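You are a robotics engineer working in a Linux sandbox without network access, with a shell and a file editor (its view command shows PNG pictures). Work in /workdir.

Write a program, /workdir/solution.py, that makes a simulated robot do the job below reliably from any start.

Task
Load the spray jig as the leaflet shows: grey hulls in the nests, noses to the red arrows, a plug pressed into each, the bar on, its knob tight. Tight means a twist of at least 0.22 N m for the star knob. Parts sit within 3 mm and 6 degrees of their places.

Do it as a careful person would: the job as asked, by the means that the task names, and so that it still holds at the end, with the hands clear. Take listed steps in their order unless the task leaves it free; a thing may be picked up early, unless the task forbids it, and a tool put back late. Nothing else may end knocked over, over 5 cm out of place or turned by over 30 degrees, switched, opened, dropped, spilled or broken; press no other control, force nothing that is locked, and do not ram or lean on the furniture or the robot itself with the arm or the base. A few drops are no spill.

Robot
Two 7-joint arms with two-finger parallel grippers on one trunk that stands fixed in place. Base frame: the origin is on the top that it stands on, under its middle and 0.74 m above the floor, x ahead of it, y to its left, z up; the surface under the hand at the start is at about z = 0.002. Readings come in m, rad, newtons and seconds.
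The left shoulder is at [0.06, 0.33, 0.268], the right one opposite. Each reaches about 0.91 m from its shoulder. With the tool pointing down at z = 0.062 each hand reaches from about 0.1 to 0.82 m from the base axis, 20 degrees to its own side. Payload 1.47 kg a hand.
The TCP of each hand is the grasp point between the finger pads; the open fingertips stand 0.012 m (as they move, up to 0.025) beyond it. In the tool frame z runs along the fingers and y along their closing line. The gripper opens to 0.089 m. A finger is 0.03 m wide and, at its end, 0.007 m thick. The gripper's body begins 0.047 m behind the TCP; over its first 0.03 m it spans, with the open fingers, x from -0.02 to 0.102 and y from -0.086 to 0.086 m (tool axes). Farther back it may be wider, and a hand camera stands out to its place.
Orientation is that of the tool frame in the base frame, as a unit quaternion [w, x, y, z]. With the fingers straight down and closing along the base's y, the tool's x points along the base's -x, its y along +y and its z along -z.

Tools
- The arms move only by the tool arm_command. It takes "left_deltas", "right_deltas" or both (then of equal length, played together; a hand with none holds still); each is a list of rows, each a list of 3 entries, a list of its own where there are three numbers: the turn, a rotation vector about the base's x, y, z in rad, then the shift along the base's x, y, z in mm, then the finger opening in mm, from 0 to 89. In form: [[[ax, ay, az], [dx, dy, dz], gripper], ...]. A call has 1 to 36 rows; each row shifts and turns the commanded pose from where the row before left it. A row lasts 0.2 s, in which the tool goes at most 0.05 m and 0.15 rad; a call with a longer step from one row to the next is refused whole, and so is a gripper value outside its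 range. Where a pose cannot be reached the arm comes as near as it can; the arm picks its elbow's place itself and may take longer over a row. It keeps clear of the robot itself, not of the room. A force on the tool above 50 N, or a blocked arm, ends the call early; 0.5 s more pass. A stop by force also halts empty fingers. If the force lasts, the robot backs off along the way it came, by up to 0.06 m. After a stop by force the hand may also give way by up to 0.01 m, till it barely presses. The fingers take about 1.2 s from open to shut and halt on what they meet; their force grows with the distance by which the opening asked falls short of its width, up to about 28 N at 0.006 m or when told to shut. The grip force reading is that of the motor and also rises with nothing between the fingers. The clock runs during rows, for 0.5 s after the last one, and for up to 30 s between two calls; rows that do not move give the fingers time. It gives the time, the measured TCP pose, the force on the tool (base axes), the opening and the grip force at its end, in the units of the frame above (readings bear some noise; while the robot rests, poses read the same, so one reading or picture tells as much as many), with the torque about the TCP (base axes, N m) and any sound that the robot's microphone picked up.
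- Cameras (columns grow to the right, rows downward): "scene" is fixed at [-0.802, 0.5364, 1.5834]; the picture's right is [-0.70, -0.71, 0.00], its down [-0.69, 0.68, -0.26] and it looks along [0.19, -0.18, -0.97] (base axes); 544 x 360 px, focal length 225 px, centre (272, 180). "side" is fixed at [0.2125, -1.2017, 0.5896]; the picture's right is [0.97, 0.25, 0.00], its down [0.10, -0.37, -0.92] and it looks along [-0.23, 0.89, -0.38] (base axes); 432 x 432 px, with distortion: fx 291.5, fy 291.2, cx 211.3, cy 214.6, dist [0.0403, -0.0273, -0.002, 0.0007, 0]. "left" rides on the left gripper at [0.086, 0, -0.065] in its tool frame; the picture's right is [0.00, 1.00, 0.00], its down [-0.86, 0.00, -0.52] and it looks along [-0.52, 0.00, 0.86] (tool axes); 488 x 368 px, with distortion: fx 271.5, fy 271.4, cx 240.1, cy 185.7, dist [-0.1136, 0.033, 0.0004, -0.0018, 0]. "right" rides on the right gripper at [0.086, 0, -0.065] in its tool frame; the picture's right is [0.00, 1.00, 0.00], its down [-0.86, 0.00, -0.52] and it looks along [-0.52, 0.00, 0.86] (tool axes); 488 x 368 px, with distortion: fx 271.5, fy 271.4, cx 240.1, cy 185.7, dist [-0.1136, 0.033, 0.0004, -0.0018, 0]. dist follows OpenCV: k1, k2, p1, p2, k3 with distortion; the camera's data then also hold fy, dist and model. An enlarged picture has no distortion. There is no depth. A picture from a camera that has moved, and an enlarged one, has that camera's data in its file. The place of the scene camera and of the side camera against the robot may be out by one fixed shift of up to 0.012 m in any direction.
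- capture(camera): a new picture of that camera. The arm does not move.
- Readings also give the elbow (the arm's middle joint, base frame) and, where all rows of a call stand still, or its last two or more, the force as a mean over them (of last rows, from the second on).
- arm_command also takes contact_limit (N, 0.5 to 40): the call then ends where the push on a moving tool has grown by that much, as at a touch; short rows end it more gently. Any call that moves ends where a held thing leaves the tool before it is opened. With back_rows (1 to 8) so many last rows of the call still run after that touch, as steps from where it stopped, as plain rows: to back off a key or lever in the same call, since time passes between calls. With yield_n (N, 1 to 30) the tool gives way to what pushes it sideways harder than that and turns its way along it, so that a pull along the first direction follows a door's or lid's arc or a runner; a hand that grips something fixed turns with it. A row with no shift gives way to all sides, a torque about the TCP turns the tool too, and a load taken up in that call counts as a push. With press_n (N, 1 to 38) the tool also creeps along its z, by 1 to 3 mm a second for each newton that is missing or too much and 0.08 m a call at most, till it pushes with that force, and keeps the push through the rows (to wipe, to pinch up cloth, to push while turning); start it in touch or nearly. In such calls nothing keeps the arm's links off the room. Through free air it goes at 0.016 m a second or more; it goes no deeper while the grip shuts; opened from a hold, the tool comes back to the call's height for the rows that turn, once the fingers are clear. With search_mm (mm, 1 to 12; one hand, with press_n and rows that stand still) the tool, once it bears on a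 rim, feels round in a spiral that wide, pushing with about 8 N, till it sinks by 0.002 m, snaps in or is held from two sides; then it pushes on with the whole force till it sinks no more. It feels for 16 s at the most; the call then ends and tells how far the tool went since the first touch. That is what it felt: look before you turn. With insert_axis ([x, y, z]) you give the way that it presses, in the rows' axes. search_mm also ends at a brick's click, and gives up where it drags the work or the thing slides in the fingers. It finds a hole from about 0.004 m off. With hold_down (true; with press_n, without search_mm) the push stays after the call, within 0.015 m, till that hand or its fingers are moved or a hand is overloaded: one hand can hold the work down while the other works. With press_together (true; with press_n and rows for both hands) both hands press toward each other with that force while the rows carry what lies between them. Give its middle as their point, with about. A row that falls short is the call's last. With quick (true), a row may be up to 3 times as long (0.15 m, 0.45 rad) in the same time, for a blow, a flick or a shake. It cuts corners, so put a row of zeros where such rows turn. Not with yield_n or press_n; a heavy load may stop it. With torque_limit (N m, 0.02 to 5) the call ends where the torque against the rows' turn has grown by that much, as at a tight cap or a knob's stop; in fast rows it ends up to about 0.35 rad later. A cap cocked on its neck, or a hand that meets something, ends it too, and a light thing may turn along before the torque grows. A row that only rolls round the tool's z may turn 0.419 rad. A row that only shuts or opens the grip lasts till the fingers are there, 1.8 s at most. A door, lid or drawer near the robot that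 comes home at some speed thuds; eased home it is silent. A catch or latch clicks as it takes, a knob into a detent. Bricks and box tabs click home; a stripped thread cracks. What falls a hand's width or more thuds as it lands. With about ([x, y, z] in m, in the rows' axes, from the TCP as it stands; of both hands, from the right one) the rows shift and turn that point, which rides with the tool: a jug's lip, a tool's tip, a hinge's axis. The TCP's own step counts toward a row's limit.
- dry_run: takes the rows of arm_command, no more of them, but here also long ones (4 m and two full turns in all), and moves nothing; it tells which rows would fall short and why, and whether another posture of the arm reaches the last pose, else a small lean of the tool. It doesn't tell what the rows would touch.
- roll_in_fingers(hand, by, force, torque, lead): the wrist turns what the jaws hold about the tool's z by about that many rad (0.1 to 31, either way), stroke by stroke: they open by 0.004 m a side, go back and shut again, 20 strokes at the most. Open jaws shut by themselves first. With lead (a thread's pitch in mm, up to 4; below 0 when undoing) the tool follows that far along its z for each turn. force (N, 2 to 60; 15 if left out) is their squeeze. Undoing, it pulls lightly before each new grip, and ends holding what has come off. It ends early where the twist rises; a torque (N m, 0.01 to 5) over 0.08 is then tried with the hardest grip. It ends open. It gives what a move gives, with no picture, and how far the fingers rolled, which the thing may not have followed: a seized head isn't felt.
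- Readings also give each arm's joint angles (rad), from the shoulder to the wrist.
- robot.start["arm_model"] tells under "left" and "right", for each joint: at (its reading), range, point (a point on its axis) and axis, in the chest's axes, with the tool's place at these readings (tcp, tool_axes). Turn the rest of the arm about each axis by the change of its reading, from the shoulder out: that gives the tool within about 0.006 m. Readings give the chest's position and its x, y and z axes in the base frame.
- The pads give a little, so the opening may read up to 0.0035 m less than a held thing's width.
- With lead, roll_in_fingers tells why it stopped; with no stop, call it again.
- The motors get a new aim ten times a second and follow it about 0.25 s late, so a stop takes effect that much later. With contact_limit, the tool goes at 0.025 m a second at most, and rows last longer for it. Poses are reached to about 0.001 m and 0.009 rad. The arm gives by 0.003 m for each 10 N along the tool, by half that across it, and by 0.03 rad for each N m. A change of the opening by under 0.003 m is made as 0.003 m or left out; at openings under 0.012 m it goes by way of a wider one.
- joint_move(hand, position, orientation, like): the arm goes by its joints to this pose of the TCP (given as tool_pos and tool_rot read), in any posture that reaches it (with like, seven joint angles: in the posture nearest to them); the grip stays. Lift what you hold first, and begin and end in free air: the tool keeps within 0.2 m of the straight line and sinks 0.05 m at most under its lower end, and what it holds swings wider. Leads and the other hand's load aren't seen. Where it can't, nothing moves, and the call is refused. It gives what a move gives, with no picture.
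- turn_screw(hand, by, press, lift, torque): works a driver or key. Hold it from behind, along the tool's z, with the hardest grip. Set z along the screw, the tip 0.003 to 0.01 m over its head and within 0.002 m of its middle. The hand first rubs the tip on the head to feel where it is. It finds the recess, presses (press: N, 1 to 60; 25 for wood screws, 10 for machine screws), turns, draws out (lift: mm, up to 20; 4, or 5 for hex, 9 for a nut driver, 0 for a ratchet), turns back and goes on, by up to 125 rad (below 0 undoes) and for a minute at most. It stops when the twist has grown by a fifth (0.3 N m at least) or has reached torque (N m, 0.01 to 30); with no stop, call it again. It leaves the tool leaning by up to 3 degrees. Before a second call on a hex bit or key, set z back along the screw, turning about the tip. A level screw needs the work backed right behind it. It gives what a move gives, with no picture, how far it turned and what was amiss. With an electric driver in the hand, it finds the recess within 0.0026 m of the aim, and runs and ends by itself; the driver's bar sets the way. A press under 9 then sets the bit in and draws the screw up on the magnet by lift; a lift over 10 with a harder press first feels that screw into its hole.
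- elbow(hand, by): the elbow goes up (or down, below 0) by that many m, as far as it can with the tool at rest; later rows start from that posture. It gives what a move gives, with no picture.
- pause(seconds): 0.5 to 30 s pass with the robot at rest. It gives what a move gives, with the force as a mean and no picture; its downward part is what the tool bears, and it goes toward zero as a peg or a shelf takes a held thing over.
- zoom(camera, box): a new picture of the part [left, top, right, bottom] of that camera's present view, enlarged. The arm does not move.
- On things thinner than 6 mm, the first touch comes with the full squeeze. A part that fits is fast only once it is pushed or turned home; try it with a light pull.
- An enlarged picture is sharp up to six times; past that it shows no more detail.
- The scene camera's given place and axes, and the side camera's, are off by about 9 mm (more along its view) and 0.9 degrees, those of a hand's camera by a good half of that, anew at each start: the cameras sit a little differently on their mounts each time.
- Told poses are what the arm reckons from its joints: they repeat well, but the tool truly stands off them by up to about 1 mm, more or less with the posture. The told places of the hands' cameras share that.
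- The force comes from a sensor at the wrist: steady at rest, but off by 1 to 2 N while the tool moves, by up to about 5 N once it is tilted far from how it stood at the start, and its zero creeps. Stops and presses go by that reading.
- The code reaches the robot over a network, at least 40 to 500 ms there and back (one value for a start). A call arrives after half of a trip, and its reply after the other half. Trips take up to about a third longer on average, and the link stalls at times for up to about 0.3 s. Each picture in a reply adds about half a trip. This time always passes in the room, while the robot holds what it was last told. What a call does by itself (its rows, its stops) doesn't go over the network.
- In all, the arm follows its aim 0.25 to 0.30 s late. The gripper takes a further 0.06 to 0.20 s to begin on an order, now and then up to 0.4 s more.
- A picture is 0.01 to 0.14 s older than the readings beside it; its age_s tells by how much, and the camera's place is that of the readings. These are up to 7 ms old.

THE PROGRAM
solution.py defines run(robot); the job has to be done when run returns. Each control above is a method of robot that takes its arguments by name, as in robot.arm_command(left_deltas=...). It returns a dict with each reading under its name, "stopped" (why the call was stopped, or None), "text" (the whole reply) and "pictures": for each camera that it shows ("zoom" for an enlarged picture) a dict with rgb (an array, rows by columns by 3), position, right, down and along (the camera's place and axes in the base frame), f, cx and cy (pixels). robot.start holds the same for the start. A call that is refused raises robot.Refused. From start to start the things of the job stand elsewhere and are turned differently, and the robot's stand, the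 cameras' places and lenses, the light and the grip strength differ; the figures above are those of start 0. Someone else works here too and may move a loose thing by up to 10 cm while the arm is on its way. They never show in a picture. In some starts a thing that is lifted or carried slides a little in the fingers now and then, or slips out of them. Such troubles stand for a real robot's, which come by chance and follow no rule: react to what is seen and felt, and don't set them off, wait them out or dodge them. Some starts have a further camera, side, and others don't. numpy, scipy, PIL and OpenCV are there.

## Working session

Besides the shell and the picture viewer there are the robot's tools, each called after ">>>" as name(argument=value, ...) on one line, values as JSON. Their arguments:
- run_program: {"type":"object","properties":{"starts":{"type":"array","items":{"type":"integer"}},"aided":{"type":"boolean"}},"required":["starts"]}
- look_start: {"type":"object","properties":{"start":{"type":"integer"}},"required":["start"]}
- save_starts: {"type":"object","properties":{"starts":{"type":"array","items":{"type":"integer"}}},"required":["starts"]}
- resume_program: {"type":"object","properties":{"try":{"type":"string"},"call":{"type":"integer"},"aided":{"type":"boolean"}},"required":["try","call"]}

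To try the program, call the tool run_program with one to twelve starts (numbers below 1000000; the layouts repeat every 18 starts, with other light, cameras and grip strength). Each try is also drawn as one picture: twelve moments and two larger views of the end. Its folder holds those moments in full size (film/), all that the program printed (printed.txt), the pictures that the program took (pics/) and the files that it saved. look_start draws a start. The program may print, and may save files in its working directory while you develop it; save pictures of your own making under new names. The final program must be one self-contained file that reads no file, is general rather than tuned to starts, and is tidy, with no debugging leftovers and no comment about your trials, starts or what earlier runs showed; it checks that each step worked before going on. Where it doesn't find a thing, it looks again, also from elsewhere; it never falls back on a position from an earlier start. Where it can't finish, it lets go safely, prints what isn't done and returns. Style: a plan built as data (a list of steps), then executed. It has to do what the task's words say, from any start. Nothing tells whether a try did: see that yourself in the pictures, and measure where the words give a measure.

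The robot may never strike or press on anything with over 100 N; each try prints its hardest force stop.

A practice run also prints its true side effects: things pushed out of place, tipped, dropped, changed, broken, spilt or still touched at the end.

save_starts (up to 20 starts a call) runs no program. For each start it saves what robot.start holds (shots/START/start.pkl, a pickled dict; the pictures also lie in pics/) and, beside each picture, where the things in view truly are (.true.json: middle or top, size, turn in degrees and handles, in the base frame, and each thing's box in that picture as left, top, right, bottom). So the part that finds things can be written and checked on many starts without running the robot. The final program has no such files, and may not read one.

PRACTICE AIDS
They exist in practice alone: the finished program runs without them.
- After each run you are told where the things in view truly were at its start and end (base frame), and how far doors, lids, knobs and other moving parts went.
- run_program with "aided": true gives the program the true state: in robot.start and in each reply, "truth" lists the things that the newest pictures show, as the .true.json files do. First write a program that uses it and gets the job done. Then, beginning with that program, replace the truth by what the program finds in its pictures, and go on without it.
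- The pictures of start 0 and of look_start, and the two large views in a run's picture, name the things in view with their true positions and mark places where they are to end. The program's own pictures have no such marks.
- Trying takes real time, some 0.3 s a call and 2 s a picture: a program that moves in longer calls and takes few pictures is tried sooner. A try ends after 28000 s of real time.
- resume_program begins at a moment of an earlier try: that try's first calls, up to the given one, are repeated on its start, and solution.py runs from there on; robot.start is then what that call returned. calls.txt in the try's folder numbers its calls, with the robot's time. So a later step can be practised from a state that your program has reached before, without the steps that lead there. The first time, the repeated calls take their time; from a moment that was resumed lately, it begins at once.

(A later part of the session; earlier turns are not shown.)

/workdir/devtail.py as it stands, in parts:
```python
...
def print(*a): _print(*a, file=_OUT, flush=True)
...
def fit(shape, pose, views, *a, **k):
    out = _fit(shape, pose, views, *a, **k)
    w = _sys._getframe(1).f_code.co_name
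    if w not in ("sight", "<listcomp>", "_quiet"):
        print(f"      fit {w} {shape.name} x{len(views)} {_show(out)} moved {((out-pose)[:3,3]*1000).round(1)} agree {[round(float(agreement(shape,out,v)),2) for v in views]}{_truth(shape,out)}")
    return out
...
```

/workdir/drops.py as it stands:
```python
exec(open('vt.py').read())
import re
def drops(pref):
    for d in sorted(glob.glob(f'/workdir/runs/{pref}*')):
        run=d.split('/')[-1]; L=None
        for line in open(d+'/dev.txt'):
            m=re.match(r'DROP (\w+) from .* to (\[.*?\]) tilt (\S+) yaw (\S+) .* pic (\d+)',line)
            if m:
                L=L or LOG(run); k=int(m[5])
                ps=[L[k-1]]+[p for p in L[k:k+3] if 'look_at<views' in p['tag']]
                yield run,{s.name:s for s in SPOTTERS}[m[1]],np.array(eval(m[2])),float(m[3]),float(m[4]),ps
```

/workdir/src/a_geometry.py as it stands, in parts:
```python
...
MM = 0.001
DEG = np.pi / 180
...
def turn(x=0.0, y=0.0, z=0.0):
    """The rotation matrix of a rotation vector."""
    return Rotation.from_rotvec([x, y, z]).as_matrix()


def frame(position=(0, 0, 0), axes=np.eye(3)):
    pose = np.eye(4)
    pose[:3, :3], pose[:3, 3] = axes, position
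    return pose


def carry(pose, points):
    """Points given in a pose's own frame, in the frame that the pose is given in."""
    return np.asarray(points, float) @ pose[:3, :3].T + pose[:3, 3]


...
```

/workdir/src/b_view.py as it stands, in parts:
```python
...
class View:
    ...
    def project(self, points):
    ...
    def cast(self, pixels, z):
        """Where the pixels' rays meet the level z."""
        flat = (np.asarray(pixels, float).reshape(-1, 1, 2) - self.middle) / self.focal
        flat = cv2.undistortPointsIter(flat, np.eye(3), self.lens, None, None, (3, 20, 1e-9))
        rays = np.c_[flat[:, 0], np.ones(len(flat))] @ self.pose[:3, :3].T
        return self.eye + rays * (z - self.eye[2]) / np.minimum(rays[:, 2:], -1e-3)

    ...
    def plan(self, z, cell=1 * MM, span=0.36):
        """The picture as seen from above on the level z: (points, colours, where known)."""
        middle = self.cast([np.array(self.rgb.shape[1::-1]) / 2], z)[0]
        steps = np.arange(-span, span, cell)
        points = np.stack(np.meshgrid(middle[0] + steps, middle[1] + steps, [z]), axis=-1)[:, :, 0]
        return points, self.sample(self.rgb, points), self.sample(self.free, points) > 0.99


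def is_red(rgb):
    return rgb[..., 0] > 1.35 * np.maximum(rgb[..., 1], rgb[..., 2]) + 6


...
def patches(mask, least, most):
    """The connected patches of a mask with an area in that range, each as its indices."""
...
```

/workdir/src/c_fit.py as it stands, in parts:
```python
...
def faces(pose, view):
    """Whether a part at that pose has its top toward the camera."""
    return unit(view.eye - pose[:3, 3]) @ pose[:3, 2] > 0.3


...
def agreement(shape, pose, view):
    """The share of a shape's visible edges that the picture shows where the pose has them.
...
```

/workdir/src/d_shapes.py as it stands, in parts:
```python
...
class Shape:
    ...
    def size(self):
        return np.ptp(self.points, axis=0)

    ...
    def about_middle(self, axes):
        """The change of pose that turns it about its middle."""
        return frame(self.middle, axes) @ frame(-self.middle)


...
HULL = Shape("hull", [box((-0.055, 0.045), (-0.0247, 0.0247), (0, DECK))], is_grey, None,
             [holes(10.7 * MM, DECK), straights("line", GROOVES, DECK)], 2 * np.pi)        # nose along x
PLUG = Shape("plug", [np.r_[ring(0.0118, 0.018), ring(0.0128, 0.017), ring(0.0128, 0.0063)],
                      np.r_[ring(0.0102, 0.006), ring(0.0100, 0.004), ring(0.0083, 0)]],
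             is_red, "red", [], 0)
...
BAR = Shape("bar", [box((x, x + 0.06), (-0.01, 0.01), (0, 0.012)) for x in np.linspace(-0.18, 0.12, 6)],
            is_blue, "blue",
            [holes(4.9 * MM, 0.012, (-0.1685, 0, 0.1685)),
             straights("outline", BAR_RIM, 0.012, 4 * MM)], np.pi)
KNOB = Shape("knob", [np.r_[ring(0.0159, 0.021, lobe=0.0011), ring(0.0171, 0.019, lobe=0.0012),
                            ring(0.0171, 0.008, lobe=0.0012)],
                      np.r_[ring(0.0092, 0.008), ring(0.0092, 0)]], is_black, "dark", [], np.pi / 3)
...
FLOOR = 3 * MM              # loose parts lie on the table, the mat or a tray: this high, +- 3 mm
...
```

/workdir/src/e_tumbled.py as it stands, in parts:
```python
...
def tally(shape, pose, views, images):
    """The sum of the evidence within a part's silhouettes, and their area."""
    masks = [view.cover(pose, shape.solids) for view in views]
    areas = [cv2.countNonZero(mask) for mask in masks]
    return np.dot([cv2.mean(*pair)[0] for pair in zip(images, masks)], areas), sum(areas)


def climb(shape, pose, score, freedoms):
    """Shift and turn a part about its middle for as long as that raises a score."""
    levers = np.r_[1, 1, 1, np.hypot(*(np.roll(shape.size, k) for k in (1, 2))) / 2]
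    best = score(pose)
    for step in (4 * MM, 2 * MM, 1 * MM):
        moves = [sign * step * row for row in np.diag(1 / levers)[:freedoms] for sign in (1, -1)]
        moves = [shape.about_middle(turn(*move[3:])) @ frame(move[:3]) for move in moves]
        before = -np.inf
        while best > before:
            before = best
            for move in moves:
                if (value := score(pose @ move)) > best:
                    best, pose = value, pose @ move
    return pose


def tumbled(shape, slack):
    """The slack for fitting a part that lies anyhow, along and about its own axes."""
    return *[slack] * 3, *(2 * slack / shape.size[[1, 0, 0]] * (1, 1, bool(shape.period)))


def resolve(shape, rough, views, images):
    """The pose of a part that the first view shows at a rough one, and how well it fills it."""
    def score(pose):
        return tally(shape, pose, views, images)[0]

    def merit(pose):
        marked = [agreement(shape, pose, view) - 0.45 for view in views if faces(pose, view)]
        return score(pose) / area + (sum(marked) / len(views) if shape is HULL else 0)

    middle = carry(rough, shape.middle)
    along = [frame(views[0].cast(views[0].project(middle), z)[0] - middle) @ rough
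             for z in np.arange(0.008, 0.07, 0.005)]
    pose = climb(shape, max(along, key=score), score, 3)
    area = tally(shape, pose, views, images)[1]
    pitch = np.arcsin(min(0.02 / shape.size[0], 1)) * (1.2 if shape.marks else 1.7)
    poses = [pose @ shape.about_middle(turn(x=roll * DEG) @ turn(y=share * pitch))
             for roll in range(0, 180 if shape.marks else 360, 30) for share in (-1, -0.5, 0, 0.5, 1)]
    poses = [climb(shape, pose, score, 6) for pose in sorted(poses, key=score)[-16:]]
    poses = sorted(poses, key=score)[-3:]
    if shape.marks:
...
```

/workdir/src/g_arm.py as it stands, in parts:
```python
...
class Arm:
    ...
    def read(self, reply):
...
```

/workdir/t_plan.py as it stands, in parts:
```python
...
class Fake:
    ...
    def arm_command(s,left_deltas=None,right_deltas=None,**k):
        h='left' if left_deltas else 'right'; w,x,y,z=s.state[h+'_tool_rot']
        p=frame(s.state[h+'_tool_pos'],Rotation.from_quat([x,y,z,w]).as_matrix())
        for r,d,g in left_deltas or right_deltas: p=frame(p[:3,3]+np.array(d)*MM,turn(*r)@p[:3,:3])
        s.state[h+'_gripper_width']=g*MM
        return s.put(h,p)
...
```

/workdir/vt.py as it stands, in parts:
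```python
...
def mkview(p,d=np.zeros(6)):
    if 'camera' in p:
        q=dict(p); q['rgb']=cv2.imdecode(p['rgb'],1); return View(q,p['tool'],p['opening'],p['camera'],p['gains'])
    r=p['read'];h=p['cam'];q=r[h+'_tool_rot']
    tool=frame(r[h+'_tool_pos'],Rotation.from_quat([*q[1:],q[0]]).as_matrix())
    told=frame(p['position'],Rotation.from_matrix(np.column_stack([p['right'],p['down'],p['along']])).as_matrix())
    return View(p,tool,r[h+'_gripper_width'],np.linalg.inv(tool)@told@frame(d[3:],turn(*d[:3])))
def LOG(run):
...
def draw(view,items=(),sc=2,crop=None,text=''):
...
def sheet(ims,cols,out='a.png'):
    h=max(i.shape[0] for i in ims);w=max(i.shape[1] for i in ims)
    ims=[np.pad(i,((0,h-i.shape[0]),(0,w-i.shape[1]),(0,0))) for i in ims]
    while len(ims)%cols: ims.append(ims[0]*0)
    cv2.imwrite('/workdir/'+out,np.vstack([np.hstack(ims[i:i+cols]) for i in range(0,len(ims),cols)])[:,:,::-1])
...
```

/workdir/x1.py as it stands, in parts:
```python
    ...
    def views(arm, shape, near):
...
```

```bash
cd /workdir && n=$(grep -n "did not get there" runs/028_start28/dev.txt | head -1 | cut -d: -f1); sed -n "$((n-22)),$((n+3))p" runs/028_start28/dev.txt | sed -E 's/ E\[[^]]*\]//; s/ +/ /g' | cut -c1-230; echo; n=$(grep -n "did not get there" runs/028_start32/dev.txt | head -1 | cut -d: -f1); sed -n "$((n-7)),$((n+2))p" runs/028_start32/dev.txt | sed -E 's/ E\[[^]]*\]//; s/ +/ /g' | cut -c1-230; echo;  n=$(grep -n "did not get there" runs/028_start33/dev.txt | head -1 | cut -d: -f1); sed -n "$((n-12)),$((n+8))p" runs/028_start33/dev.txt | sed -E 's/ E\[[^]]*\]//; s/ +/ /g' | cut -c1-230
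```

```text
 #142 191s l feel<pick<load<press_plug [271.7 329.1 43. ] [179.8 -11.9 0.1] q[-0. -0.33 0. 2.97 0.01 0.71 -0. ] F[0.1, 0.3, -1.2] w40.7 
 #143 pic55 l look<pick<load<press_plug 
 fit track plug x1 [271.0 328.8 6.0] yaw 0.0 up(0.0,0.0,1.00) moved [-0. 0.1 -0.1] agree [1.0] | true [0.271, 0.329, 0.015] yaw -74.0 tilt 0 err [ 0. -0.2 0. ]
 fit track plug x3 [271.1 328.8 6.1] yaw 0.0 up(0.0,0.0,1.00) moved [0. 0. 0.] agree [1.0, 1.0, 1.0] | true [0.271, 0.329, 0.015] yaw -74.0 tilt 0 err [ 0.1 -0.2 0.1]
 #144 193s l set_fingers<pick<load<press_plug [271.7 329.2 43.2] [179.8 -11.9 0.1] q[-0. -0.33 0. 2.97 0.01 0.71 -0. ] F[-0.3, 0.4, -0.8] w24.8 
 #145 194s l follow<pick<load<press_plug [271.4 328.6 115. ] [179.8 -11.9 0.1] q[-0. -0.59 0. 2.88 0.01 1.06 -0. ] F[-0.2, 0.1, -1.0] w24.8 
 #146 pic56 l look<regard<pick<load HELD plug [ 5.4 -0.5 27.5] tilt 0 dyaw 16
 fit regard plug x1 [270.7 328.6 77.8] yaw -0.1 up(0.0,0.0,1.00) moved [-0.1 0. -0.1] agree [0.79] | true [0.271, 0.329, 0.087] yaw -74.0 tilt 0 err [-0.3 -0.4 -0.2]
 #147 198s l swing<travel<bring<insert [ 365.4 -160.1 115.5] [119.9 -12. 0.1] q[ 1. 0.64 0.02 1.44 -0.02 1.27 -0.02] F[-0.3, 0.3, -0.8] w24.8 
 #148 pic57 l look<regard<bring<insert HELD plug [ 5.3 -1.1 28. ] tilt 0 dyaw 16
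 fit regard plug x1 [365.1 -159.4 78.5] yaw -60.1 up(0.2,-0.2,1.00) moved [0.1 0.1 0.1] agree [0.84] | true [0.366, -0.159, 0.087] yaw -134.0 tilt 0 err [-0.9 -0.5 0.5]
 #149 200s l follow<touch_down<insert<load [ 364. -160.7 72.9] [119.9 -11.7 -0.1] q[ 1. 0.69 0.03 1.48 -0.03 1.18 -0.02] F[-0.5, 0.4, -1.1] w25.5 
 #150 202s l feel<touch_down<insert<load [ 364.4 -161. 63.2] [120. -11.7 -0.1] q[ 1. 0.71 0.03 1.49 -0.03 1.16 -0.01] F[-0.5, 0.0, -0.3] w25.5 TOUCH 
 #151 pic58 l look<regard<touch_down<insert HELD plug [ 4.9 -0.1 28.8] tilt 1 dyaw 16
 fit regard plug x1 [364.1 -160.4 26.5] yaw -60.0 up(-0.2,0.0,1.00) moved [-0.1 0. 0.4] agree [0.72] | true [0.364, -0.16, 0.034] yaw -134.0 tilt 1 err [ 0.1 -0.4 1.5]
 #152 204s l set_fingers<release<press_plug [ 364.3 -161. 63.1] [120. -11.7 -0.1] q[ 1. 0.71 0.03 1.49 -0.03 1.16 -0.01] F[-0.4, 0.2, -0.6] w36.3 
 #153 205s l follow<release<press_plug [ 363.9 -160.7 104.7] [120. -11.7 -0.1] q[ 1. 0.65 0.03 1.46 -0.03 1.24 -0.01] F[-0.4, 0.1, -0.8] w36.3 
 #154 207s l set_fingers<prod<press_plug [ 363.9 -160.7 104.7] [120. -11.7 -0.1] q[ 1. 0.65 0.03 1.46 -0.03 1.24 -0.01] F[-0.5, 0.3, -0.8] w0.0 
 #155 208s l swing<travel<prod<press_plug [ 363.5 -160. 102. ] [121.7 -0.1 -0.2] q[ 0.99 0.49 0.03 1.75 -0.02 0.9 0.02] F[0.1, 0.1, 0.0] w0.0 
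 #156 209s l follow<prod<press_plug [ 364.3 -160.2 76.6] [121.7 -0.1 -0.2] q[ 0.99 0.53 0.03 1.77 -0.03 0.84 0.02] F[-0.1, -0.3, -0.2] w0.0 
 #157 214s l feel<prod<press_plug [ 365.1 -160.8 66.4] [121.8 0.1 0.2] q[ 0.98 0.55 0.04 1.77 -0.02 0.82 0.01] F[-2.7, 5.8, 15.2] w0.0 {'heard': 'snap'}
 #158 216s l follow<prod<press_plug [ 362.7 -159.2 92.4] [121.7 -0.1 -0.2] q[ 0.98 0.5 0.04 1.76 -0.03 0.88 0.02] F[-0.1, 0.1, -0.4] w0.0 
plug in hull 4: the left arm did not get there (None)
 #159 217s l follow<recover [ 362.9 -158.9 102.3] [121.7 -0.1 -0.2] q[ 0.98 0.49 0.04 1.76 -0.03 0.9 0.02] F[-0.3, 0.0, -0.1] w0.0 
 #160 219s l swing<travel<park<use [349.8 390.9 249.5] [-168.2 0.2 0.1] q[-0.2 -0.63 -0. 2.53 -0. 1.23 0. ] F[0.0, 0.0, 0.1] w0.0 
 #161 221s r swing<travel<look_at<overlook [ 314.8 -193.1 234.2] [-150.9 23.2 0.2] q[ 0.48 -1.05 0.01 2.92 0.02 0.86 -0.03] F[-0.2, -0.2, -0.3] w0.0 

 #187 317s l set_fingers<release<press_plug [365.2 7. 58.8] [120. -0.2 -0.1] q[ 0.79 0.21 0.03 2.33 -0.02 0.61 -0.22] F[0.0, 0.3, 0.3] w36.4 
 #188 319s l follow<release<press_plug [365.9 7.1 102. ] [120. -0.2 -0.1] q[ 0.78 0.11 0.04 2.31 -0.01 0.73 -0.22] F[0.2, 0.0, 0.0] w36.4 
 #189 321s l set_fingers<prod<press_plug [365.8 7.1 101.8] [120. -0.2 -0.1] q[ 0.78 0.11 0.04 2.31 -0.01 0.73 -0.23] F[-0.1, 0.0, 0.0] w0.0 
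 #190 322s l swing<travel<prod<press_plug [366.1 5.5 102. ] [133.1 -0.2 -0.1] q[ 0.79 0.11 0.02 2.3 -0.01 0.73 0. ] F[-0.1, 0.1, 0.3] w0.0 
 #191 324s l follow<prod<press_plug [365.7 5.6 76.3] [133.5 -0.2 -0.2] q[ 0.79 0.17 0.03 2.32 -0.01 0.66 0.01] F[-0.2, 0.0, 0.2] w0.0 
 #192 329s l feel<prod<press_plug [366.9 4.8 66.1] [133.5 -0. 0.3] q[0.78 0.19 0.03 2.32 0. 0.62 0. ] F[-6.1, 4.5, 19.5] w0.0 {'heard': 'snap'}
 #193 331s l follow<prod<press_plug [364.5 7.5 93.1] [133.5 -0. -0.1] q[ 0.78 0.12 0.04 2.32 -0.01 0.7 0.01] F[-0.2, 0.0, 0.0] w0.0 
plug in hull 2: the left arm did not get there (None)
 #194 332s l follow<recover [364.9 7.2 101.7] [133.5 -0. -0.1] q[ 0.78 0.11 0.04 2.31 -0.01 0.72 0.01] F[0.1, 0.0, -0.1] w0.0 
 #195 334s l swing<travel<look_at<overlook [331. 42.9 239.3] [133.6 23.3 0.1] q[ 0.78 -0.54 0.04 2.65 0.03 0.62 -0.02] F[-0.3, -1.5, -0.3] w0.0 

 fit regard plug x1 [365.6 80.7 77.7] yaw 59.8 up(0.5,0.3,1.00) moved [-0. -0. 0.3] agree [0.77] | true [0.365, 0.08, 0.087] yaw -28.0 tilt 0 err [ 0.7 0.8 -0.3]
 #209 294s r follow<touch_down<insert<load [366.3 80.9 74.5] [-120.3 -31.9 0.1] q[ 0.94 0.79 0.03 1.33 -0.06 1.58 -0.07] F[-0.1, -0.2, 0.3] w25.9 
 #210 296s r feel<touch_down<insert<load [366.7 81.2 63.1] [-120.3 -31.9 0.1] q[ 0.93 0.81 0.03 1.33 -0.07 1.56 -0.06] F[0.0, -0.1, 0.5] w25.9 TOUCH 
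 #211 pic77 r look<regard<touch_down<insert HELD plug [13.5 0.4 25.9] tilt 0 dyaw 2
 fit regard plug x1 [366.0 79.9 25.5] yaw 59.7 up(-0.2,-0.3,1.00) moved [-0. 0. 0.7] agree [0.63] | true [0.366, 0.079, 0.034] yaw -28.0 tilt 0 err [-0. 0.9 0.5]
 #212 298s r set_fingers<release<press_plug [366.6 81.2 63. ] [-120.3 -31.9 0.1] q[ 0.93 0.81 0.03 1.33 -0.07 1.56 -0.06] F[-0.1, -0.2, 0.3] w36.4 
 #213 299s r follow<release<press_plug [366.6 81.3 107.4] [-120.1 -31.9 0.1] q[ 0.93 0.75 0.03 1.3 -0.07 1.65 -0.07] F[-0.2, -0.3, 0.1] w36.4 
 #214 301s r set_fingers<prod<press_plug [366.7 81.3 107.3] [-120.1 -31.9 0.1] q[ 0.93 0.75 0.03 1.3 -0.07 1.65 -0.07] F[0.0, -0.3, 0.1] w0.0 
 #215 302s r swing<travel<prod<press_plug [366.2 80.3 102.5] [-126.8 0.2 -0.2] q[ 0.89 0.3 0.04 2.05 -0.01 0.8 0.01] F[-0.1, -0.3, 0.0] w0.0 
 #216 304s r follow<prod<press_plug [365.9 79.1 76.7] [-126.8 0.1 -0.1] q[ 0.89 0.34 0.04 2.07 -0.02 0.73 0.01] F[-0.1, -0.2, 0.2] w0.0 
 #217 309s r feel<prod<press_plug [366.1 80.7 65.9] [-126.8 0.1 -0.1] q[ 0.89 0.37 0.04 2.06 -0.02 0.71 0.02] F[-5.0, -5.8, 17.8] w0.0 {'heard': 'snap'}
 #218 310s r follow<prod<press_plug [365.6 79.5 93.3] [-126.8 -0.2 0.3] q[ 0.89 0.31 0.04 2.05 -0.03 0.78 0.02] F[-0.1, -0.3, -0.1] w0.0 
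plug in hull 1: the right arm did not get there (None)
 #219 312s r follow<recover [365.5 79. 102.3] [-126.8 -0.2 0.3] q[ 0.89 0.3 0.05 2.05 -0.03 0.8 0.02] F[-0.2, -0.2, -0.2] w0.0 
 #220 314s r swing<travel<park<use [ 350.2 -470.1 250.5] [154.1 0.2 -0.1] q[-0.45 -0.53 -0. 2.47 0. 1.2 0. ] F[0.0, -0.2, 0.0] w0.0 
 #221 316s l swing<travel<look_at<overlook [326. 117.5 242.3] [141.1 22.9 0. ] q[ 0.66 -0.78 0.01 2.78 0.02 0.74 -0.02] F[-0.1, -0.3, 0.3] w0.0 
 #222 pic78 l look<look_at<overlook<search 
 sight plug [364.7 -177.9 3.0] yaw 0.0 up(0.0,0.0,1.00) agree 0.79 | true [0.366, -0.161, 0.033] yaw -92.0 tilt 0 err [ -1.3 -16.9 -21. ]
 sight plug [364.7 -98.2 3.0] yaw 0.0 up(0.0,0.0,1.00) agree 0.62 | true [0.365, -0.085, 0.033] yaw -29.0 tilt 0 err [ -0.3 -13.2 -21. ]
 sight plug [364.7 -0.4 3.0] yaw 0.0 up(0.0,0.0,1.00) agree 0.84 | true [0.365, 0.005, 0.033] yaw -121.0 tilt 0 err [ -0.3 -5.4 -21. ]
 sight bar [479.6 -68.6 3.0] yaw -79.3 up(0.0,0.0,1.00) agree 1.00 | true [0.481, -0.068, 0.008] yaw 101.0 tilt 0 err [-1.4 -0.6 1. ]
```

```bash
cd /workdir && sed -n 155,158p runs/028_start28/calls.txt | cut -c1-200; cat > solution.py <<'EOF'
import numpy as np
def show(t,r): print(t,r['time_s'],r['left_tool_pos'],r['left_contact_force'],r['left_wrist_torque'],r['stopped'] and r['stopped'][:60],r.get('heard'))
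def run(robot):
    z=[[0,0,0],[0,0,0],0]
    show('touch',robot.arm_command(left_deltas=[[[0,0,0],[0,0,-2],0]]*8,contact_limit=3))
    show('press+yield',robot.arm_command(left_deltas=[z]*10,press_n=22,yield_n=1))
    show('rest',robot.arm_command(left_deltas=[z]*3))
    show('up',robot.arm_command(left_deltas=[[[0,0,0],[0,0,5],0]]*2+[z]*2))
    show('touch',robot.arm_command(left_deltas=[[[0,0,0],[0,0,-2],0]]*10,contact_limit=3))
    u=np.array([-0.53,0.85])
    for i in range(4):
        show('slant',robot.arm_command(left_deltas=[[[0,0,0],[*(u*0.25*3).round(2).tolist(),-3],0]]+[z]*2))
    show('up',robot.arm_command(left_deltas=[[[0,0,0],[0,0,5],0]]*6+[z]*2))
EOF
```

```text
155 208.0 s joint_move
156 209.4 s arm_command
157 214.2 s arm_command
158 215.6 s arm_command
```

>>> resume_program(try="028_start28", call=156, aided=true)

```text
start 28: the program ran to its end; ended at 225 s after 10 calls; force stops 0; side effects: none; picture: runs/029_start28/film.png
truly, at the start (base frame, m): primed hull middle [0.387, 0.362, 0.017], turned -72.0 degrees; primed hull middle [0.409, 0.283, 0.017], turned -77.0 degrees; primed hull middle [0.352, -0.315, 0.017], turned 97.0 degrees; primed hull middle [0.359, -0.397, 0.017], turned -87.0 degrees; clamp bar middle [0.484, -0.024, 0.008], turned -92.0 degrees; masking plug middle [0.24, -0.407, 0.015], turned -85.0 degrees; star knob middle [0.239, 0.006, 0.012], turned 32.0 degrees; leaflet middle [0.642, -0.041, 0.133], turned -91.0 degrees; blue kitting tray middle [0.355, 0.31, 0.007], turned -74.0 degrees; blue kitting tray middle [0.311, -0.36, 0.007], turned -85.0 degrees
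truly, at the end (base frame, m): primed hull middle [0.369, 0.006, 0.021], turned -90.0 degrees; primed hull middle [0.369, 0.08, 0.021], turned -90.0 degrees; primed hull middle [0.369, -0.086, 0.021], turned -90.0 degrees; primed hull middle [0.368, -0.159, 0.021], turned -90.0 degrees; clamp bar middle [0.484, -0.024, 0.008], turned -92.0 degrees; masking plug middle [0.364, -0.159, 0.033], turned -134.0 degrees; masking plug middle [0.365, -0.086, 0.033], turned -55.0 degrees; masking plug middle [0.24, -0.407, 0.015], turned -85.0 degrees; star knob middle [0.239, 0.006, 0.012], turned 32.0 degrees; blue kitting tray middle [0.311, -0.36, 0.007], turned -85.0 degrees; leaflet middle [0.642, -0.041, 0.133], turned -91.0 degrees; shipping label middle [0.259, -0.76, 0.075], turned -90.0 degrees; label feeder middle [0.285, -0.76, 0.038], turned -90.0 degrees; green model box middle [0.074, -0.72, 0.021], turned -2.0 degrees
touch 211.4 [0.3644, -0.1605, 0.0679] [0.2, -0.2, 0.5] [0.01, 0.0, 0.0] stopped in row 7 (left hand): the force on the tool changed  None
press+yield 214.0 [0.3649, -0.1608, 0.0665] [-0.1, -0.3, 20.3] [-0.02, -0.05, 0.0] None snap
rest 215.2 [0.3649, -0.1608, 0.0665] [0.0, -0.5, 20.4] [0.0, -0.04, 0.0] None None
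up 216.6 [0.3637, -0.1585, 0.0664] [2.3, -3.6, 6.3] [-0.17, -0.12, 0.01] None None
touch 217.8 [0.3636, -0.1581, 0.0664] [-0.7, 0.5, 1.5] [0.0, -0.06, 0.01] stopped in row 3 (left hand): the force on the tool changed  None
slant 219.0 [0.3637, -0.1584, 0.0664] [-0.1, 0.7, 4.9] [0.06, 0.0, 0.0] None None
slant 220.2 [0.3638, -0.1585, 0.0663] [-1.7, 3.8, 10.1] [0.09, 0.07, 0.0] None None
slant 221.4 [0.3638, -0.1585, 0.0663] [-2.5, 3.5, 14.3] [0.14, 0.06, 0.02] None None
slant 222.6 [0.3638, -0.1586, 0.0663] [-2.8, 4.5, 18.8] [0.18, 0.07, 0.01] None None
up 224.8 [0.3622, -0.1559, 0.0847] [-0.2, 0.0, -0.2] [-0.01, -0.05, 0.0] None None
```

```bash
cd /workdir && for r in 30 34 37; do n=$(grep -n "no loose plug" runs/028_start$r/dev.txt | head -1 | cut -d: -f1); sed -n "$((n-34)),$((n))p" runs/028_start$r/dev.txt | grep -v "swing\|sight bar\|sight knob\|follow" | sed -E 's/ E\[[^]]*\]//; s/ +/ /g' | cut -c1-160; echo; done; grep -A12 "done: bar" runs/028_start29/dev.txt | sed -E 's/ E\[[^]]*\]//; s/ +/ /g' | cut -c1-200
```

```text
 sight hull [364.4 73.7 3.0] yaw -179.9 up(0.0,0.0,1.00) agree 0.76 | true [0.369, 0.08, 0.021] yaw -90.0 tilt 0 err [-0.6 -6.3 -7.3]
 #184 pic66 l look<look_at<overlook<search 
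 sight hull [369.2 80.8 4.0] yaw -179.8 up(0.0,0.0,1.00) agree 0.83 | true [0.369, 0.08, 0.021] yaw -90.0 tilt 0 err [ 4.2 0.8 -6.2]
 sight plug [382.0 -2.6 3.0] yaw 0.0 up(0.0,0.0,1.00) agree 0.90 | true [0.366, 0.005, 0.033] yaw -101.0 tilt 0 err [ 16. -7.6 -21. ]
 #187 pic67 l look<look_at<overlook<search 
 sight hull [366.5 83.2 3.8] yaw -179.7 up(0.0,0.0,1.00) agree 0.97 | true [0.369, 0.08, 0.021] yaw -90.0 tilt 0 err [ 1.5 3.2 -6.4]
 sight plug [377.7 9.6 3.3] yaw 0.0 up(0.0,0.0,1.00) agree 0.75 | true [0.366, 0.005, 0.033] yaw -101.0 tilt 0 err [ 11.7 4.6 -20.7]
 #189 pic68 l look<look_at<overlook<search 
 sight plug [359.6 -170.5 3.0] yaw 0.0 up(0.0,0.0,1.00) agree 0.80 | true [0.365, -0.16, 0.033] yaw -83.0 tilt 0 err [ -5.4 -10.5 -21. ]
 sight plug [361.4 -89.3 3.0] yaw 0.0 up(0.0,0.0,1.00) agree 0.68 | true [0.366, -0.085, 0.033] yaw -54.0 tilt 0 err [ -4.6 -4.3 -21. ]
 sight plug [360.1 9.1 3.1] yaw 0.0 up(0.0,0.0,1.00) agree 0.69 | true [0.366, 0.005, 0.033] yaw -101.0 tilt 0 err [ -5.9 4.1 -20.9]
 #192 pic69 r look<look_at<overlook<search 
 sight plug [380.2 -156.5 3.0] yaw 0.0 up(0.0,0.0,1.00) agree 0.84 | true [0.365, -0.16, 0.033] yaw -83.0 tilt 0 err [ 15.2 3.5 -21. ]
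 sight plug [381.6 -76.2 3.0] yaw 0.0 up(0.0,0.0,1.00) agree 0.93 | true [0.366, -0.085, 0.033] yaw -54.0 tilt 0 err [ 15.6 8.8 -21. ]
 sight plug [380.9 21.1 3.0] yaw 0.0 up(0.0,0.0,1.00) agree 1.00 | true [0.366, 0.005, 0.033] yaw -101.0 tilt 0 err [ 14.9 16.1 -21. ]
 #194 pic70 r look<look_at<overlook<search 
 sight plug [363.6 -143.5 3.0] yaw 0.0 up(0.0,0.0,1.00) agree 0.83 | true [0.365, -0.16, 0.033] yaw -83.0 tilt 0 err [ -1.4 16.5 -21. ]
 sight plug [364.9 -66.1 4.0] yaw 0.0 up(0.0,0.0,1.00) agree 0.91 | true [0.366, -0.085, 0.033] yaw -54.0 tilt 0 err [ -1.1 18.9 -20. ]
 #196 pic71 r look<look_at<overlook<search 
 sight plug [357.4 -134.7 3.0] yaw 0.0 up(0.0,0.0,1.00) agree 0.95 | true [0.365, -0.16, 0.033] yaw -83.0 tilt 0 err [ -7.6 25.3 -21. ]
plug in hull 1: no loose plug is to be seen

 sight hull [364.5 76.2 4.1] yaw 179.6 up(0.0,0.0,1.00) agree 0.87 | true [0.369, 0.079, 0.021] yaw -90.0 tilt 0 err [-0.5 -2.9 -6.2]
 #183 pic65 l look<look_at<overlook<search 
 sight hull [362.9 74.0 2.8] yaw 179.6 up(0.0,0.0,1.00) agree 0.78 | true [0.369, 0.079, 0.021] yaw -90.0 tilt 0 err [-2.1 -5. -7.5]
 #185 pic66 l look<look_at<overlook<search 
 sight hull [367.8 78.8 4.2] yaw 179.5 up(0.0,0.0,1.00) agree 0.81 | true [0.369, 0.079, 0.021] yaw -90.0 tilt 0 err [ 2.8 -0.2 -6.1]
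 sight plug [380.1 -3.6 3.0] yaw 0.0 up(0.0,0.0,1.00) agree 0.89 | true [0.365, 0.005, 0.033] yaw -125.0 tilt 0 err [ 15.1 -8.6 -21. ]
 #188 pic67 l look<look_at<overlook<search 
 sight hull [367.4 81.8 3.9] yaw -179.6 up(0.0,0.0,1.00) agree 0.95 | true [0.369, 0.079, 0.021] yaw -90.0 tilt 0 err [ 2.4 2.8 -6.3]
 sight plug [377.6 8.8 3.3] yaw 0.0 up(0.0,0.0,1.00) agree 0.73 | true [0.365, 0.005, 0.033] yaw -125.0 tilt 0 err [ 12.6 3.8 -20.7]
 #190 pic68 l look<look_at<overlook<search 
 sight plug [360.3 -169.3 3.0] yaw 0.0 up(0.0,0.0,1.00) agree 0.62 | true [0.366, -0.159, 0.033] yaw -59.0 tilt 0 err [ -5.7 -10.3 -21. ]
 sight plug [359.4 -89.2 3.0] yaw 0.0 up(0.0,0.0,1.00) agree 0.72 | true [0.365, -0.085, 0.033] yaw -59.0 tilt 0 err [ -5.6 -4.2 -21. ]
 #193 pic69 r look<look_at<overlook<search 
 sight plug [380.6 -154.8 3.0] yaw 0.0 up(0.0,0.0,1.00) agree 0.95 | true [0.366, -0.159, 0.033] yaw -59.0 tilt 0 err [ 14.6 4.2 -21. ]
 sight plug [379.5 -75.4 3.0] yaw 0.0 up(0.0,0.0,1.00) agree 1.00 | true [0.365, -0.085, 0.033] yaw -59.0 tilt 0 err [ 14.5 9.6 -21. ]
 sight plug [379.4 21.9 3.0] yaw 0.0 up(0.0,0.0,1.00) agree 1.00 | true [0.365, 0.005, 0.033] yaw -125.0 tilt 0 err [ 14.4 16.9 -21. ]
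 #195 pic70 r look<look_at<overlook<search 
 sight plug [363.6 -141.6 3.0] yaw 0.0 up(0.0,0.0,1.00) agree 0.89 | true [0.366, -0.159, 0.033] yaw -59.0 tilt 0 err [ -2.4 17.4 -21. ]
 sight plug [361.8 -63.8 3.9] yaw 0.0 up(0.0,0.0,1.00) agree 0.71 | true [0.365, -0.085, 0.033] yaw -59.0 tilt 0 err [ -3.2 21.2 -20.1]
 #197 pic71 r look<look_at<overlook<search 
 sight plug [356.7 -133.5 3.2] yaw 0.0 up(0.0,0.0,1.00) agree 0.96 | true [0.366, -0.159, 0.033] yaw -59.0 tilt 0 err [ -9.3 25.5 -20.8]
plug in hull 1: no loose plug is to be seen

 sight hull [315.5 126.6 4.2] yaw 179.8 up(0.0,0.0,1.00) agree 0.85 | true [0.32, 0.13, 0.021] yaw -90.0 tilt 0 err [-0.5 -3.4 -6.1]
 sight plug [312.7 33.9 3.8] yaw 0.0 up(0.0,0.0,1.00) agree 0.60 | true [0.315, 0.055, 0.033] yaw 159.0 tilt 0 err [ -2.3 -21.1 -20.2]
 #219 pic74 l look<look_at<overlook<search 
 sight hull [314.2 124.3 2.7] yaw 179.6 up(0.0,0.0,1.00) agree 0.78 | true [0.32, 0.13, 0.021] yaw -90.0 tilt 0 err [-1.8 -5.7 -7.5]
 #221 pic75 l look<look_at<overlook<search 
 sight hull [318.9 129.6 4.2] yaw 179.3 up(0.0,0.0,1.00) agree 0.80 | true [0.32, 0.13, 0.021] yaw -90.0 tilt 0 err [ 2.9 -0.5 -6.1]
 sight plug [330.2 46.2 3.0] yaw 0.0 up(0.0,0.0,1.00) agree 0.92 | true [0.315, 0.055, 0.033] yaw 159.0 tilt 0 err [ 15.2 -8.8 -21. ]
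 #224 pic76 l look<look_at<overlook<search 
 sight hull [318.3 132.9 4.2] yaw -179.9 up(0.0,0.0,1.00) agree 0.93 | true [0.32, 0.13, 0.021] yaw -90.0 tilt 0 err [ 2.3 2.9 -6. ]
 sight plug [327.3 59.3 3.1] yaw 0.0 up(0.0,0.0,1.00) agree 0.77 | true [0.315, 0.055, 0.033] yaw 159.0 tilt 0 err [ 12.3 4.3 -20.9]
 #226 pic77 l look<look_at<overlook<search 
 sight plug [310.2 -119.4 3.0] yaw 0.0 up(0.0,0.0,1.00) agree 0.71 | true [0.316, -0.11, 0.033] yaw -20.0 tilt 0 err [ -5.8 -9.4 -21. ]
 sight plug [309.7 -39.1 3.0] yaw 0.0 up(0.0,0.0,1.00) agree 0.72 | true [0.315, -0.035, 0.033] yaw -19.0 tilt 0 err [ -5.3 -4.1 -21. ]
 #229 pic78 r look<look_at<overlook<search 
 sight plug [330.5 -106.6 3.0] yaw 0.0 up(0.0,0.0,1.00) agree 0.90 | true [0.316, -0.11, 0.033] yaw -20.0 tilt 0 err [ 14.5 3.4 -21. ]
 sight plug [329.7 -26.6 3.0] yaw 0.0 up(0.0,0.0,1.00) agree 0.96 | true [0.315, -0.035, 0.033] yaw -19.0 tilt 0 err [ 14.7 8.4 -21. ]
 sight plug [327.7 69.1 4.1] yaw 0.0 up(0.0,0.0,1.00) agree 0.83 | true [0.315, 0.055, 0.033] yaw 159.0 tilt 0 err [ 12.7 14.1 -19.9]
 #231 pic79 r look<look_at<overlook<search 
 sight plug [313.8 -92.9 3.0] yaw 0.0 up(0.0,0.0,1.00) agree 0.88 | true [0.316, -0.11, 0.033] yaw -20.0 tilt 0 err [ -2.2 17.1 -21. ]
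 #233 pic80 r look<look_at<overlook<search 
 sight plug [308.0 -85.8 3.3] yaw 0.0 up(0.0,0.0,1.00) agree 0.92 | true [0.316, -0.11, 0.033] yaw -20.0 tilt 0 err [ -8. 24.2 -20.7]
plug in hull 1: no loose plug is to be seen

done: bar on its posts
 #221 350s l swing<travel<look_at<overlook [147. 23.7 244.2] [174.3 22.9 0. ] q[ 1.49 -0.61 0.05 2.59 -0.4 1.14 1.6 ] F[0.2, 0.0, -0.4] w30.9 
 #222 pic78 l look<look_at<overlook<search 
 sight knob [178.9 -226.3 3.2] yaw 4.8 up(0.0,0.0,1.00) agree 1.00 | true [0.179, -0.23, 0.011] yaw 5.0 tilt 0 err [-0.1 3.7 2.7]
 #223 352s l set_fingers<pick<load<screw_knob [147.1 23.6 244. ] [174.2 22.9 -0.1] q[ 1.49 -0.61 0.05 2.59 -0.4 1.14 1.6 ] F[0.2, 0.0, -0.3] w49.6 
 #224 joint_move REFUSED it found no way there; nothing moved
knob tight: the left arm can't get there
 #225 354s l follow<recover [147.1 23.6 244. ] [174.2 22.9 -0.1] q[ 1.49 -0.61 0.05 2.59 -0.4 1.14 1.6 ] F[0.2, 0.1, -0.2] w49.6 
 #226 357s l swing<travel<park<use [349.7 440.6 250. ] [-159.3 0.2 0. ] q[-0.35 -0.57 -0.01 2.5 -0. 1.22 0. ] F[-0.3, -0.3, -0.3] w49.6 
 #227 360s r swing<travel<look_at<overlook [ 187.1 -280.6 246. ] [-78.7 22.9 0. ] q[-0.28 -1.27 -0.03 2.83 0.33 1.76 -2.02] F[0.2, -0.8, -0.5] w0.0 
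 #228 pic79 r look<look_at<overlook<search 
 sight knob [179.0 -229.3 3.0] yaw 4.6 up(0.0,0.0,1.00) agree 1.00 | true [0.179, -0.23, 0.011] yaw 5.0 tilt 0 err [0. 0.7 2.5]
 #229 364s r swing<travel<park<use [ 350.4 -419.9 249.8] [162.8 0.1 -0.1] q[-0.3 -0.6 -0. 2.51 0. 1.22 0. ] F[0.1, -0.2, -0.2] w0.0 
```

```bash
cd /workdir && cat > t1.py <<'EOF'
from vt import *
ims=[]
for run,ks in (('028_start30',(63,64,65)),('028_start37',(72,73,74))):
    L=LOG(run)
    for k in ks:
        v=mkview(L[k]); ims.append(draw(v,sc=1,text=f'{run} {k}'))
        pts,rgb,known=v.plan(FLOOR+0.012)
        print(run,k,L[k]['gains'],[(len(p[0]),pts[p].mean(0)[:2].round(3)) for p in patches(is_red(rgb)&known,100,5000)], [x['centre'] for x in L[k]['truth'] if 'plug' in x['name']])
sheet(ims,3)
EOF
python3 t1.py
```

```text
028_start30 63 [0.9449 0.9502 0.961 ] [(1219, array([ 0.351, -0.086])), (1627, array([0.349, 0.038]))] [[0.241, 0.34, 0.015], [0.366, 0.006, 0.034], [0.365, -0.16, 0.033], [0.366, -0.085, 0.033]]
028_start30 64 [0.9449 0.9502 0.961 ] [(187, array([ 0.364, -0.004])), (145, array([0.312, 0.011])), (105, array([0.31 , 0.084]))] [[0.241, 0.34, 0.015], [0.366, 0.005, 0.033], [0.365, -0.16, 0.033], [0.366, -0.085, 0.033]]
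028_start30 65 [0.9449 0.9502 0.961 ] [] [[0.365, -0.16, 0.033], [0.366, -0.085, 0.033]]
028_start37 72 [1.0554 0.9926 0.9571] [(1034, array([ 0.298, -0.037])), (1473, array([0.298, 0.084]))] [[0.315, 0.056, 0.034], [0.227, 0.338, 0.015], [0.315, -0.035, 0.033], [0.316, -0.11, 0.033]]
028_start37 73 [1.0554 0.9926 0.9571] [(558, array([0.313, 0.039])), (133, array([0.262, 0.061])), (131, array([0.262, 0.134]))] [[0.315, 0.055, 0.033], [0.227, 0.338, 0.015], [0.315, -0.035, 0.033], [0.316, -0.11, 0.033]]
028_start37 74 [1.0554 0.9926 0.9571] [] [[0.315, 0.055, 0.033], [0.227, 0.338, 0.015], [0.315, -0.035, 0.033], [0.316, -0.11, 0.033]]
```

View /workdir/a.png

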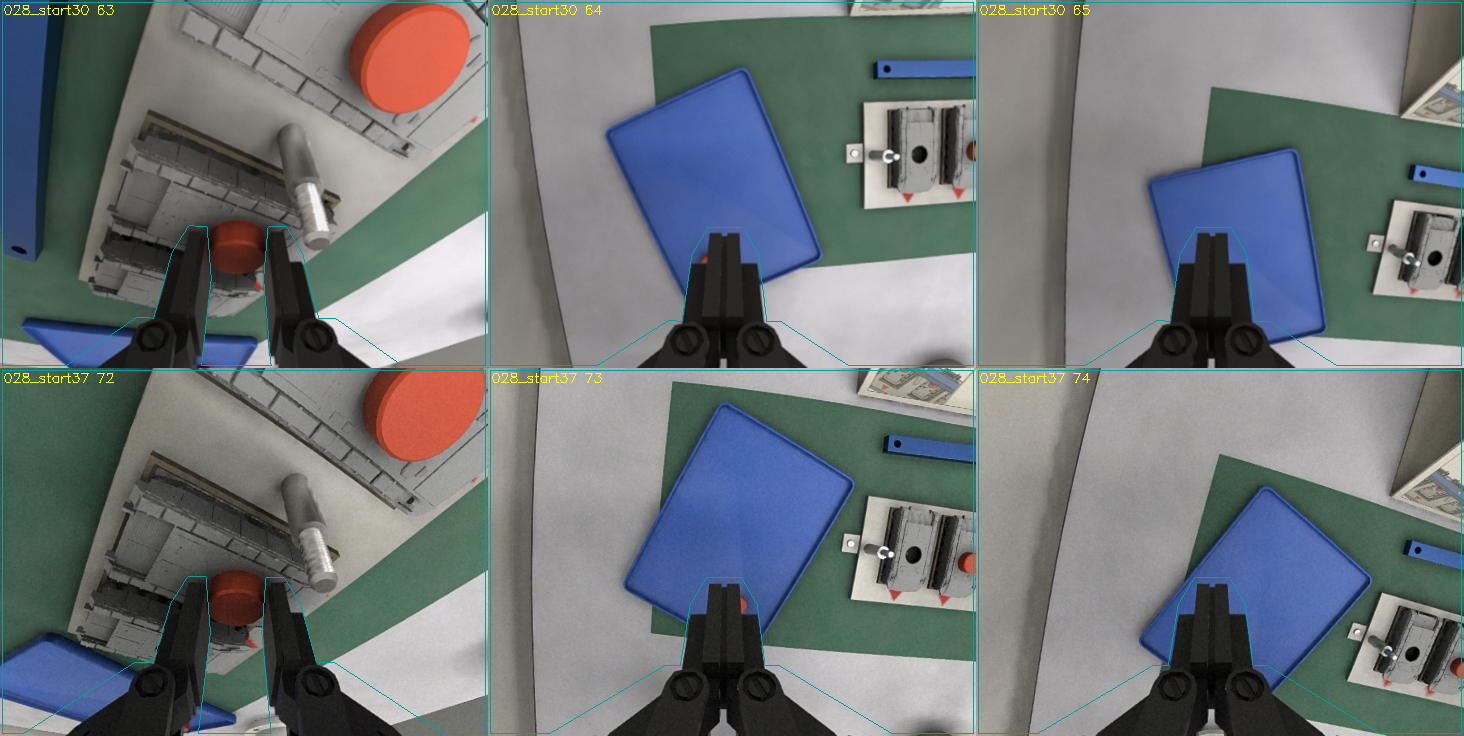

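```bash
cd /workdir && cp -r src old/src_v3 && python3 - <<'EOF'
s=open('src/e_tumbled.py').read()
i=s.index('def climb(')
s=s[:i]+'''def climb(shape, pose, score, freedoms):
    """Shift and turn a part about its middle for as long as that raises a score."""
    levers = np.r_[1, 1, 1, np.hypot(*(np.roll(shape.size, k) for k in (1, 2))) / 2]
    best = score(pose)
    for step in (4 * MM, 2 * MM, 1 * MM):
        moves = [sign * step * row for row in np.diag(1 / levers)[freedoms] for sign in (1, -1)]
        moves = [shape.about_middle(turn(*move[3:])) @ frame(move[:3]) for move in moves]
        for _ in range(6):
            start = pose
            for move in moves:
                if (value := score(pose @ move)) > best:
                    best, pose = value, pose @ move
            if pose is start:
                break
    return pose


def resolve(shape, rough, views, images):
    """The pose of a part that the first view shows at a rough one, and how well it fills it."""
    def score(pose):
        return tally(shape, pose, views, images)[0]

    def merit(pose):
        facing = [view for view in views if faces(pose, view) or not shape.marks]
        return score(pose) / area + sum(agreement(shape, pose, view) - 0.45 for view in facing) / len(views)

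    middle = carry(rough, shape.middle)
    along = [frame(views[0].cast(views[0].project(middle), z)[0] - middle) @ rough
             for z in np.arange(0.008, 0.08, 0.005)]
    pose = climb(shape, max(along, key=score), score, [0, 1, 2])
    area = tally(shape, pose, views, images)[1]
    poses = [climb(shape, pose @ shape.about_middle(turn(x=roll * DEG) @ turn(y=pitch * DEG)), score, [0, 1, 2])
             for roll, pitch in ATT[shape]]
    if shape.marks:
        poses = [climb(shape, pose, score, [0, 1, 2, 4, 5] + [3] * (shape is HULL)) for pose in poses]
        flips = [shape.about_middle(np.diag(signs)) for signs in ((1, 1, 1), (-1, -1, 1), (1, -1, -1), (-1, 1, -1))]
        poses = [climb(shape, pose @ flip, score, [0, 1, 2]) for pose in sorted(poses, key=score)[-2:] for flip in flips]
    slack = *[3 * MM] * 3, *(6 * MM / shape.size[[1, 0, 0]] * (1, 1, bool(shape.period)))
    for keep in (8, 1):
        poses = [fit(shape, pose, views, slack, pose[:3, :3], 5 * MM) for pose in poses]
        poses = sorted(poses, key=merit)[-keep:]
    return poses[0], score(poses[0]) / area


ROUND = list(product(range(0, 360, 45), (-45, 0, 45))) + [(0, -90), (0, 90)]
ATT = {PLUG: ROUND, KNOB: ROUND, HULL: list(product((0, 45, 90, 135), (-15, 0, 15))), BAR: list(product((0, 90), (-4, 0, 4)))}
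'''
open('src/e_tumbled.py','w').write(s)
EOF
(python3 t_tum.py plug > o1.txt 2>&1 &  (python3 t_tum.py knob; python3 t_tum.py bar) > o2.txt 2>&1; wait); cat o1.txt o2.txt
```

```text
025_start2 plug true tilt   22 z 37 | est   24 err [1.  0.1 0.9] fill 0.74 agree [0.92, 0.68, 0.89] blob 0/1 of 4 d 1 cpu 1.9
025_start2 plug true tilt  148 z 40 | est  146 err [ 0.9  1.1 -0.4] fill 0.88 agree [0.86, 0.66, 0.89] blob 1/2 of 4 d 3 cpu 2.0
025_start2 plug true tilt  180 z 15 | est  178 err [ 0.2 -0.   0.3] fill 0.68 agree [1.0, 0.98, 0.79] blob 1/2 of 4 d 2 cpu 2.1
025_start3 plug true tilt    0 z 34 | est    1 err [-0.9  0.3  0.9] fill 0.62 agree [1.0, 0.81, 0.83] blob 0/1 of 4 d 1 cpu 2.0
025_start3 plug true tilt  180 z 15 | est  176 err [-0.  -0.1 -0.2] fill 0.73 agree [1.0, 0.95, 0.96] blob 0/1 of 4 d 1 cpu 1.9
025_start3 plug true tilt   14 z 20 | est   13 err [ 0.5 -0.6  0.6] fill 0.65 agree [1.0, 0.77, 0.59] blob 1/2 of 4 d 2 cpu 1.8
025_start3 plug true tilt    0 z 11 | est    3 err [ 0.7  0.5 -0.4] fill 0.92 agree [0.73, 0.99, 0.99] blob 2/3 of 4 d 3 cpu 2.0
025_start4 plug true tilt   51 z 38 | est   51 err [1.  0.7 0.6] fill 0.65 agree [1.0, 0.84, 0.99] blob 0/1 of 4 d 2 cpu 1.9
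025_start4 plug true tilt    0 z 11 | est    2 err [0.6 0.  0.1] fill 0.89 agree [1.0, 0.9, 0.94] blob 0/2 of 4 d 4 cpu 1.9
025_start4 plug true tilt  180 z 15 | est  178 err [ 0.1  0.8 -0.7] fill 0.74 agree [0.8, 0.95, 0.98] blob 1/2 of 4 d 2 cpu 1.8
025_start4 plug true tilt   90 z 14 | est   92 err [-0.1  0.3 -0.1] fill 0.82 agree [0.72, 1.0, 0.93] blob 1/2 of 4 d 2 cpu 1.9
025_start6 plug true tilt  180 z 15 | est  178 err [ 1.3 -1.1 -0.6] fill 0.66 agree [0.82, 0.55, 1.0] blob 1/2 of 4 d 4 cpu 1.9
025_start6 plug true tilt   37 z 16 | est   36 err [1.4 0.2 0.1] fill 0.87 agree [0.96, 0.82, 0.76] blob 0/1 of 4 d 3 cpu 1.9
025_start6 plug true tilt    0 z 34 | est    1 err [ 0.4 -0.3  1.1] fill 0.66 agree [1.0, 0.82, 0.78] blob 0/1 of 4 d 2 cpu 1.9
025_start6 plug true tilt  180 z 11 | est  178 err [ 1.1 -1.3  0.7] fill 0.83 agree [0.93, 0.25, 1.0] blob 1/3 of 4 d 3 cpu 1.9
025_start7 plug true tilt  180 z 40 | est  179 err [ 0.2 -0.2 -0.3] fill 0.96 agree [0.98, 0.98, 1.0] blob 0/1 of 4 d 1 cpu 1.9
025_start7 plug true tilt   28 z 37 | est   28 err [ 0.2 -0.   0.1] fill 0.86 agree [0.96, 0.81, 0.93] blob 0/2 of 4 d 0 cpu 1.9
025_start7 plug true tilt   60 z 18 | est   60 err [-0.9  0.7 -0.3] fill 0.59 agree [1.0, 0.9, 0.89] blob 1/2 of 4 d 3 cpu 1.9
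025_start8 plug true tilt  180 z 11 | est  179 err [ 0.6  0.3 -0.6] fill 0.87 agree [0.85, 1.0, 0.82] blob 0/1 of 4 d 2 cpu 1.8
025_start8 plug true tilt   32 z 38 | est   33 err [ 0.6 -0.7 -0.4] fill 0.77 agree [0.99, 0.84, 0.97] blob 0/2 of 4 d 3 cpu 1.8
025_start8 plug true tilt  178 z 40 | est  179 err [-0.2 -0.5  0.4] fill 0.95 agree [0.89, 1.0, 0.98] blob 1/4 of 4 d 3 cpu 1.8
025_start8 plug true tilt  180 z 15 | est  176 err [-0.1 -0.3 -0. ] fill 0.78 agree [1.0, 0.91, 1.0] blob 1/3 of 4 d 2 cpu 1.8
025_start3 knob true tilt    0 z 12 | est    8 err [-0.9 -0.5 -0.3] fill 0.85 agree [0.48, 0.7, 0.59] blob 0/18 of 1 d 3 cpu 2.1
025_start4 knob true tilt   51 z 24 | est   51 err [ 0.9  0.8 -0.9] fill 0.93 agree [0.85, 0.78, 0.32] blob 0/11 of 1 d 4 cpu 2.1
025_start6 knob true tilt   51 z 14 | est   50 err [ 0.6 -0.4  0.4] fill 0.80 agree [0.88, 0.76, 0.93] blob 0/17 of 1 d 1 cpu 2.2
025_start7 knob true tilt  136 z 28 | est  133 err [-0.1  1.   0.4] fill 0.81 agree [0.96, 0.71, 0.79] blob 0/17 of 1 d 6 cpu 2.2
025_start8 knob true tilt    0 z 12 | est    2 err [ 0.5  0.2 -0.2] fill 0.90 agree [0.41, 0.84, 0.91] blob 0/17 of 1 d 1 cpu 2.2
026_start12 knob true tilt  180 z 11 | est  179 err [ 0.1 -0.1 -0.1] fill 0.93 agree [0.93, 0.9, 0.96] blob 0/19 of 1 d 2 cpu 2.0
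026_start9 knob true tilt  180 z 11 | est   33 err [-8.4 -4.  86.7] fill 1.42 agree [0.28, 0.25, 0.17] blob 0/47 of 1 d 2 cpu 3.1
025_start2 bar true tilt    0 z 8 | est    1 err [ 1.7  0.1 -0.7] fill 0.76 agree [0.96, 0.71, 0.77] blob 0/2 of 1 d 12 cpu 3.1
025_start3 bar true tilt  180 z 8 | est    1 err [ 0.2 -0.2 -1.7] fill 0.81 agree [0.97, 0.84, 0.59] blob 0/3 of 1 d 7 cpu 3.2
025_start4 bar true tilt  180 z 8 | est    0 err [ 0.8  0.  -0.8] fill 0.79 agree [0.96, 0.96, 0.85] blob 0/1 of 1 d 25 cpu 3.3
025_start6 bar true tilt    0 z 8 | est    1 err [ 0.5 -0.4 -0.7] fill 0.78 agree [0.99, 1.0, 0.98] blob 0/4 of 1 d 2 cpu 3.4
025_start7 bar true tilt    0 z 8 | est    1 err [ 0.5  1.8 -1.1] fill 0.93 agree [1.0, 0.88, 0.99] blob 0/2 of 1 d 8 cpu 3.4
025_start8 bar true tilt    2 z 54 | est    2 err [-0.3  0.1 -0.5] fill 0.77 agree [0.63, 0.78, 0.57] blob 0/3 of 1 d 4 cpu 3.4
```

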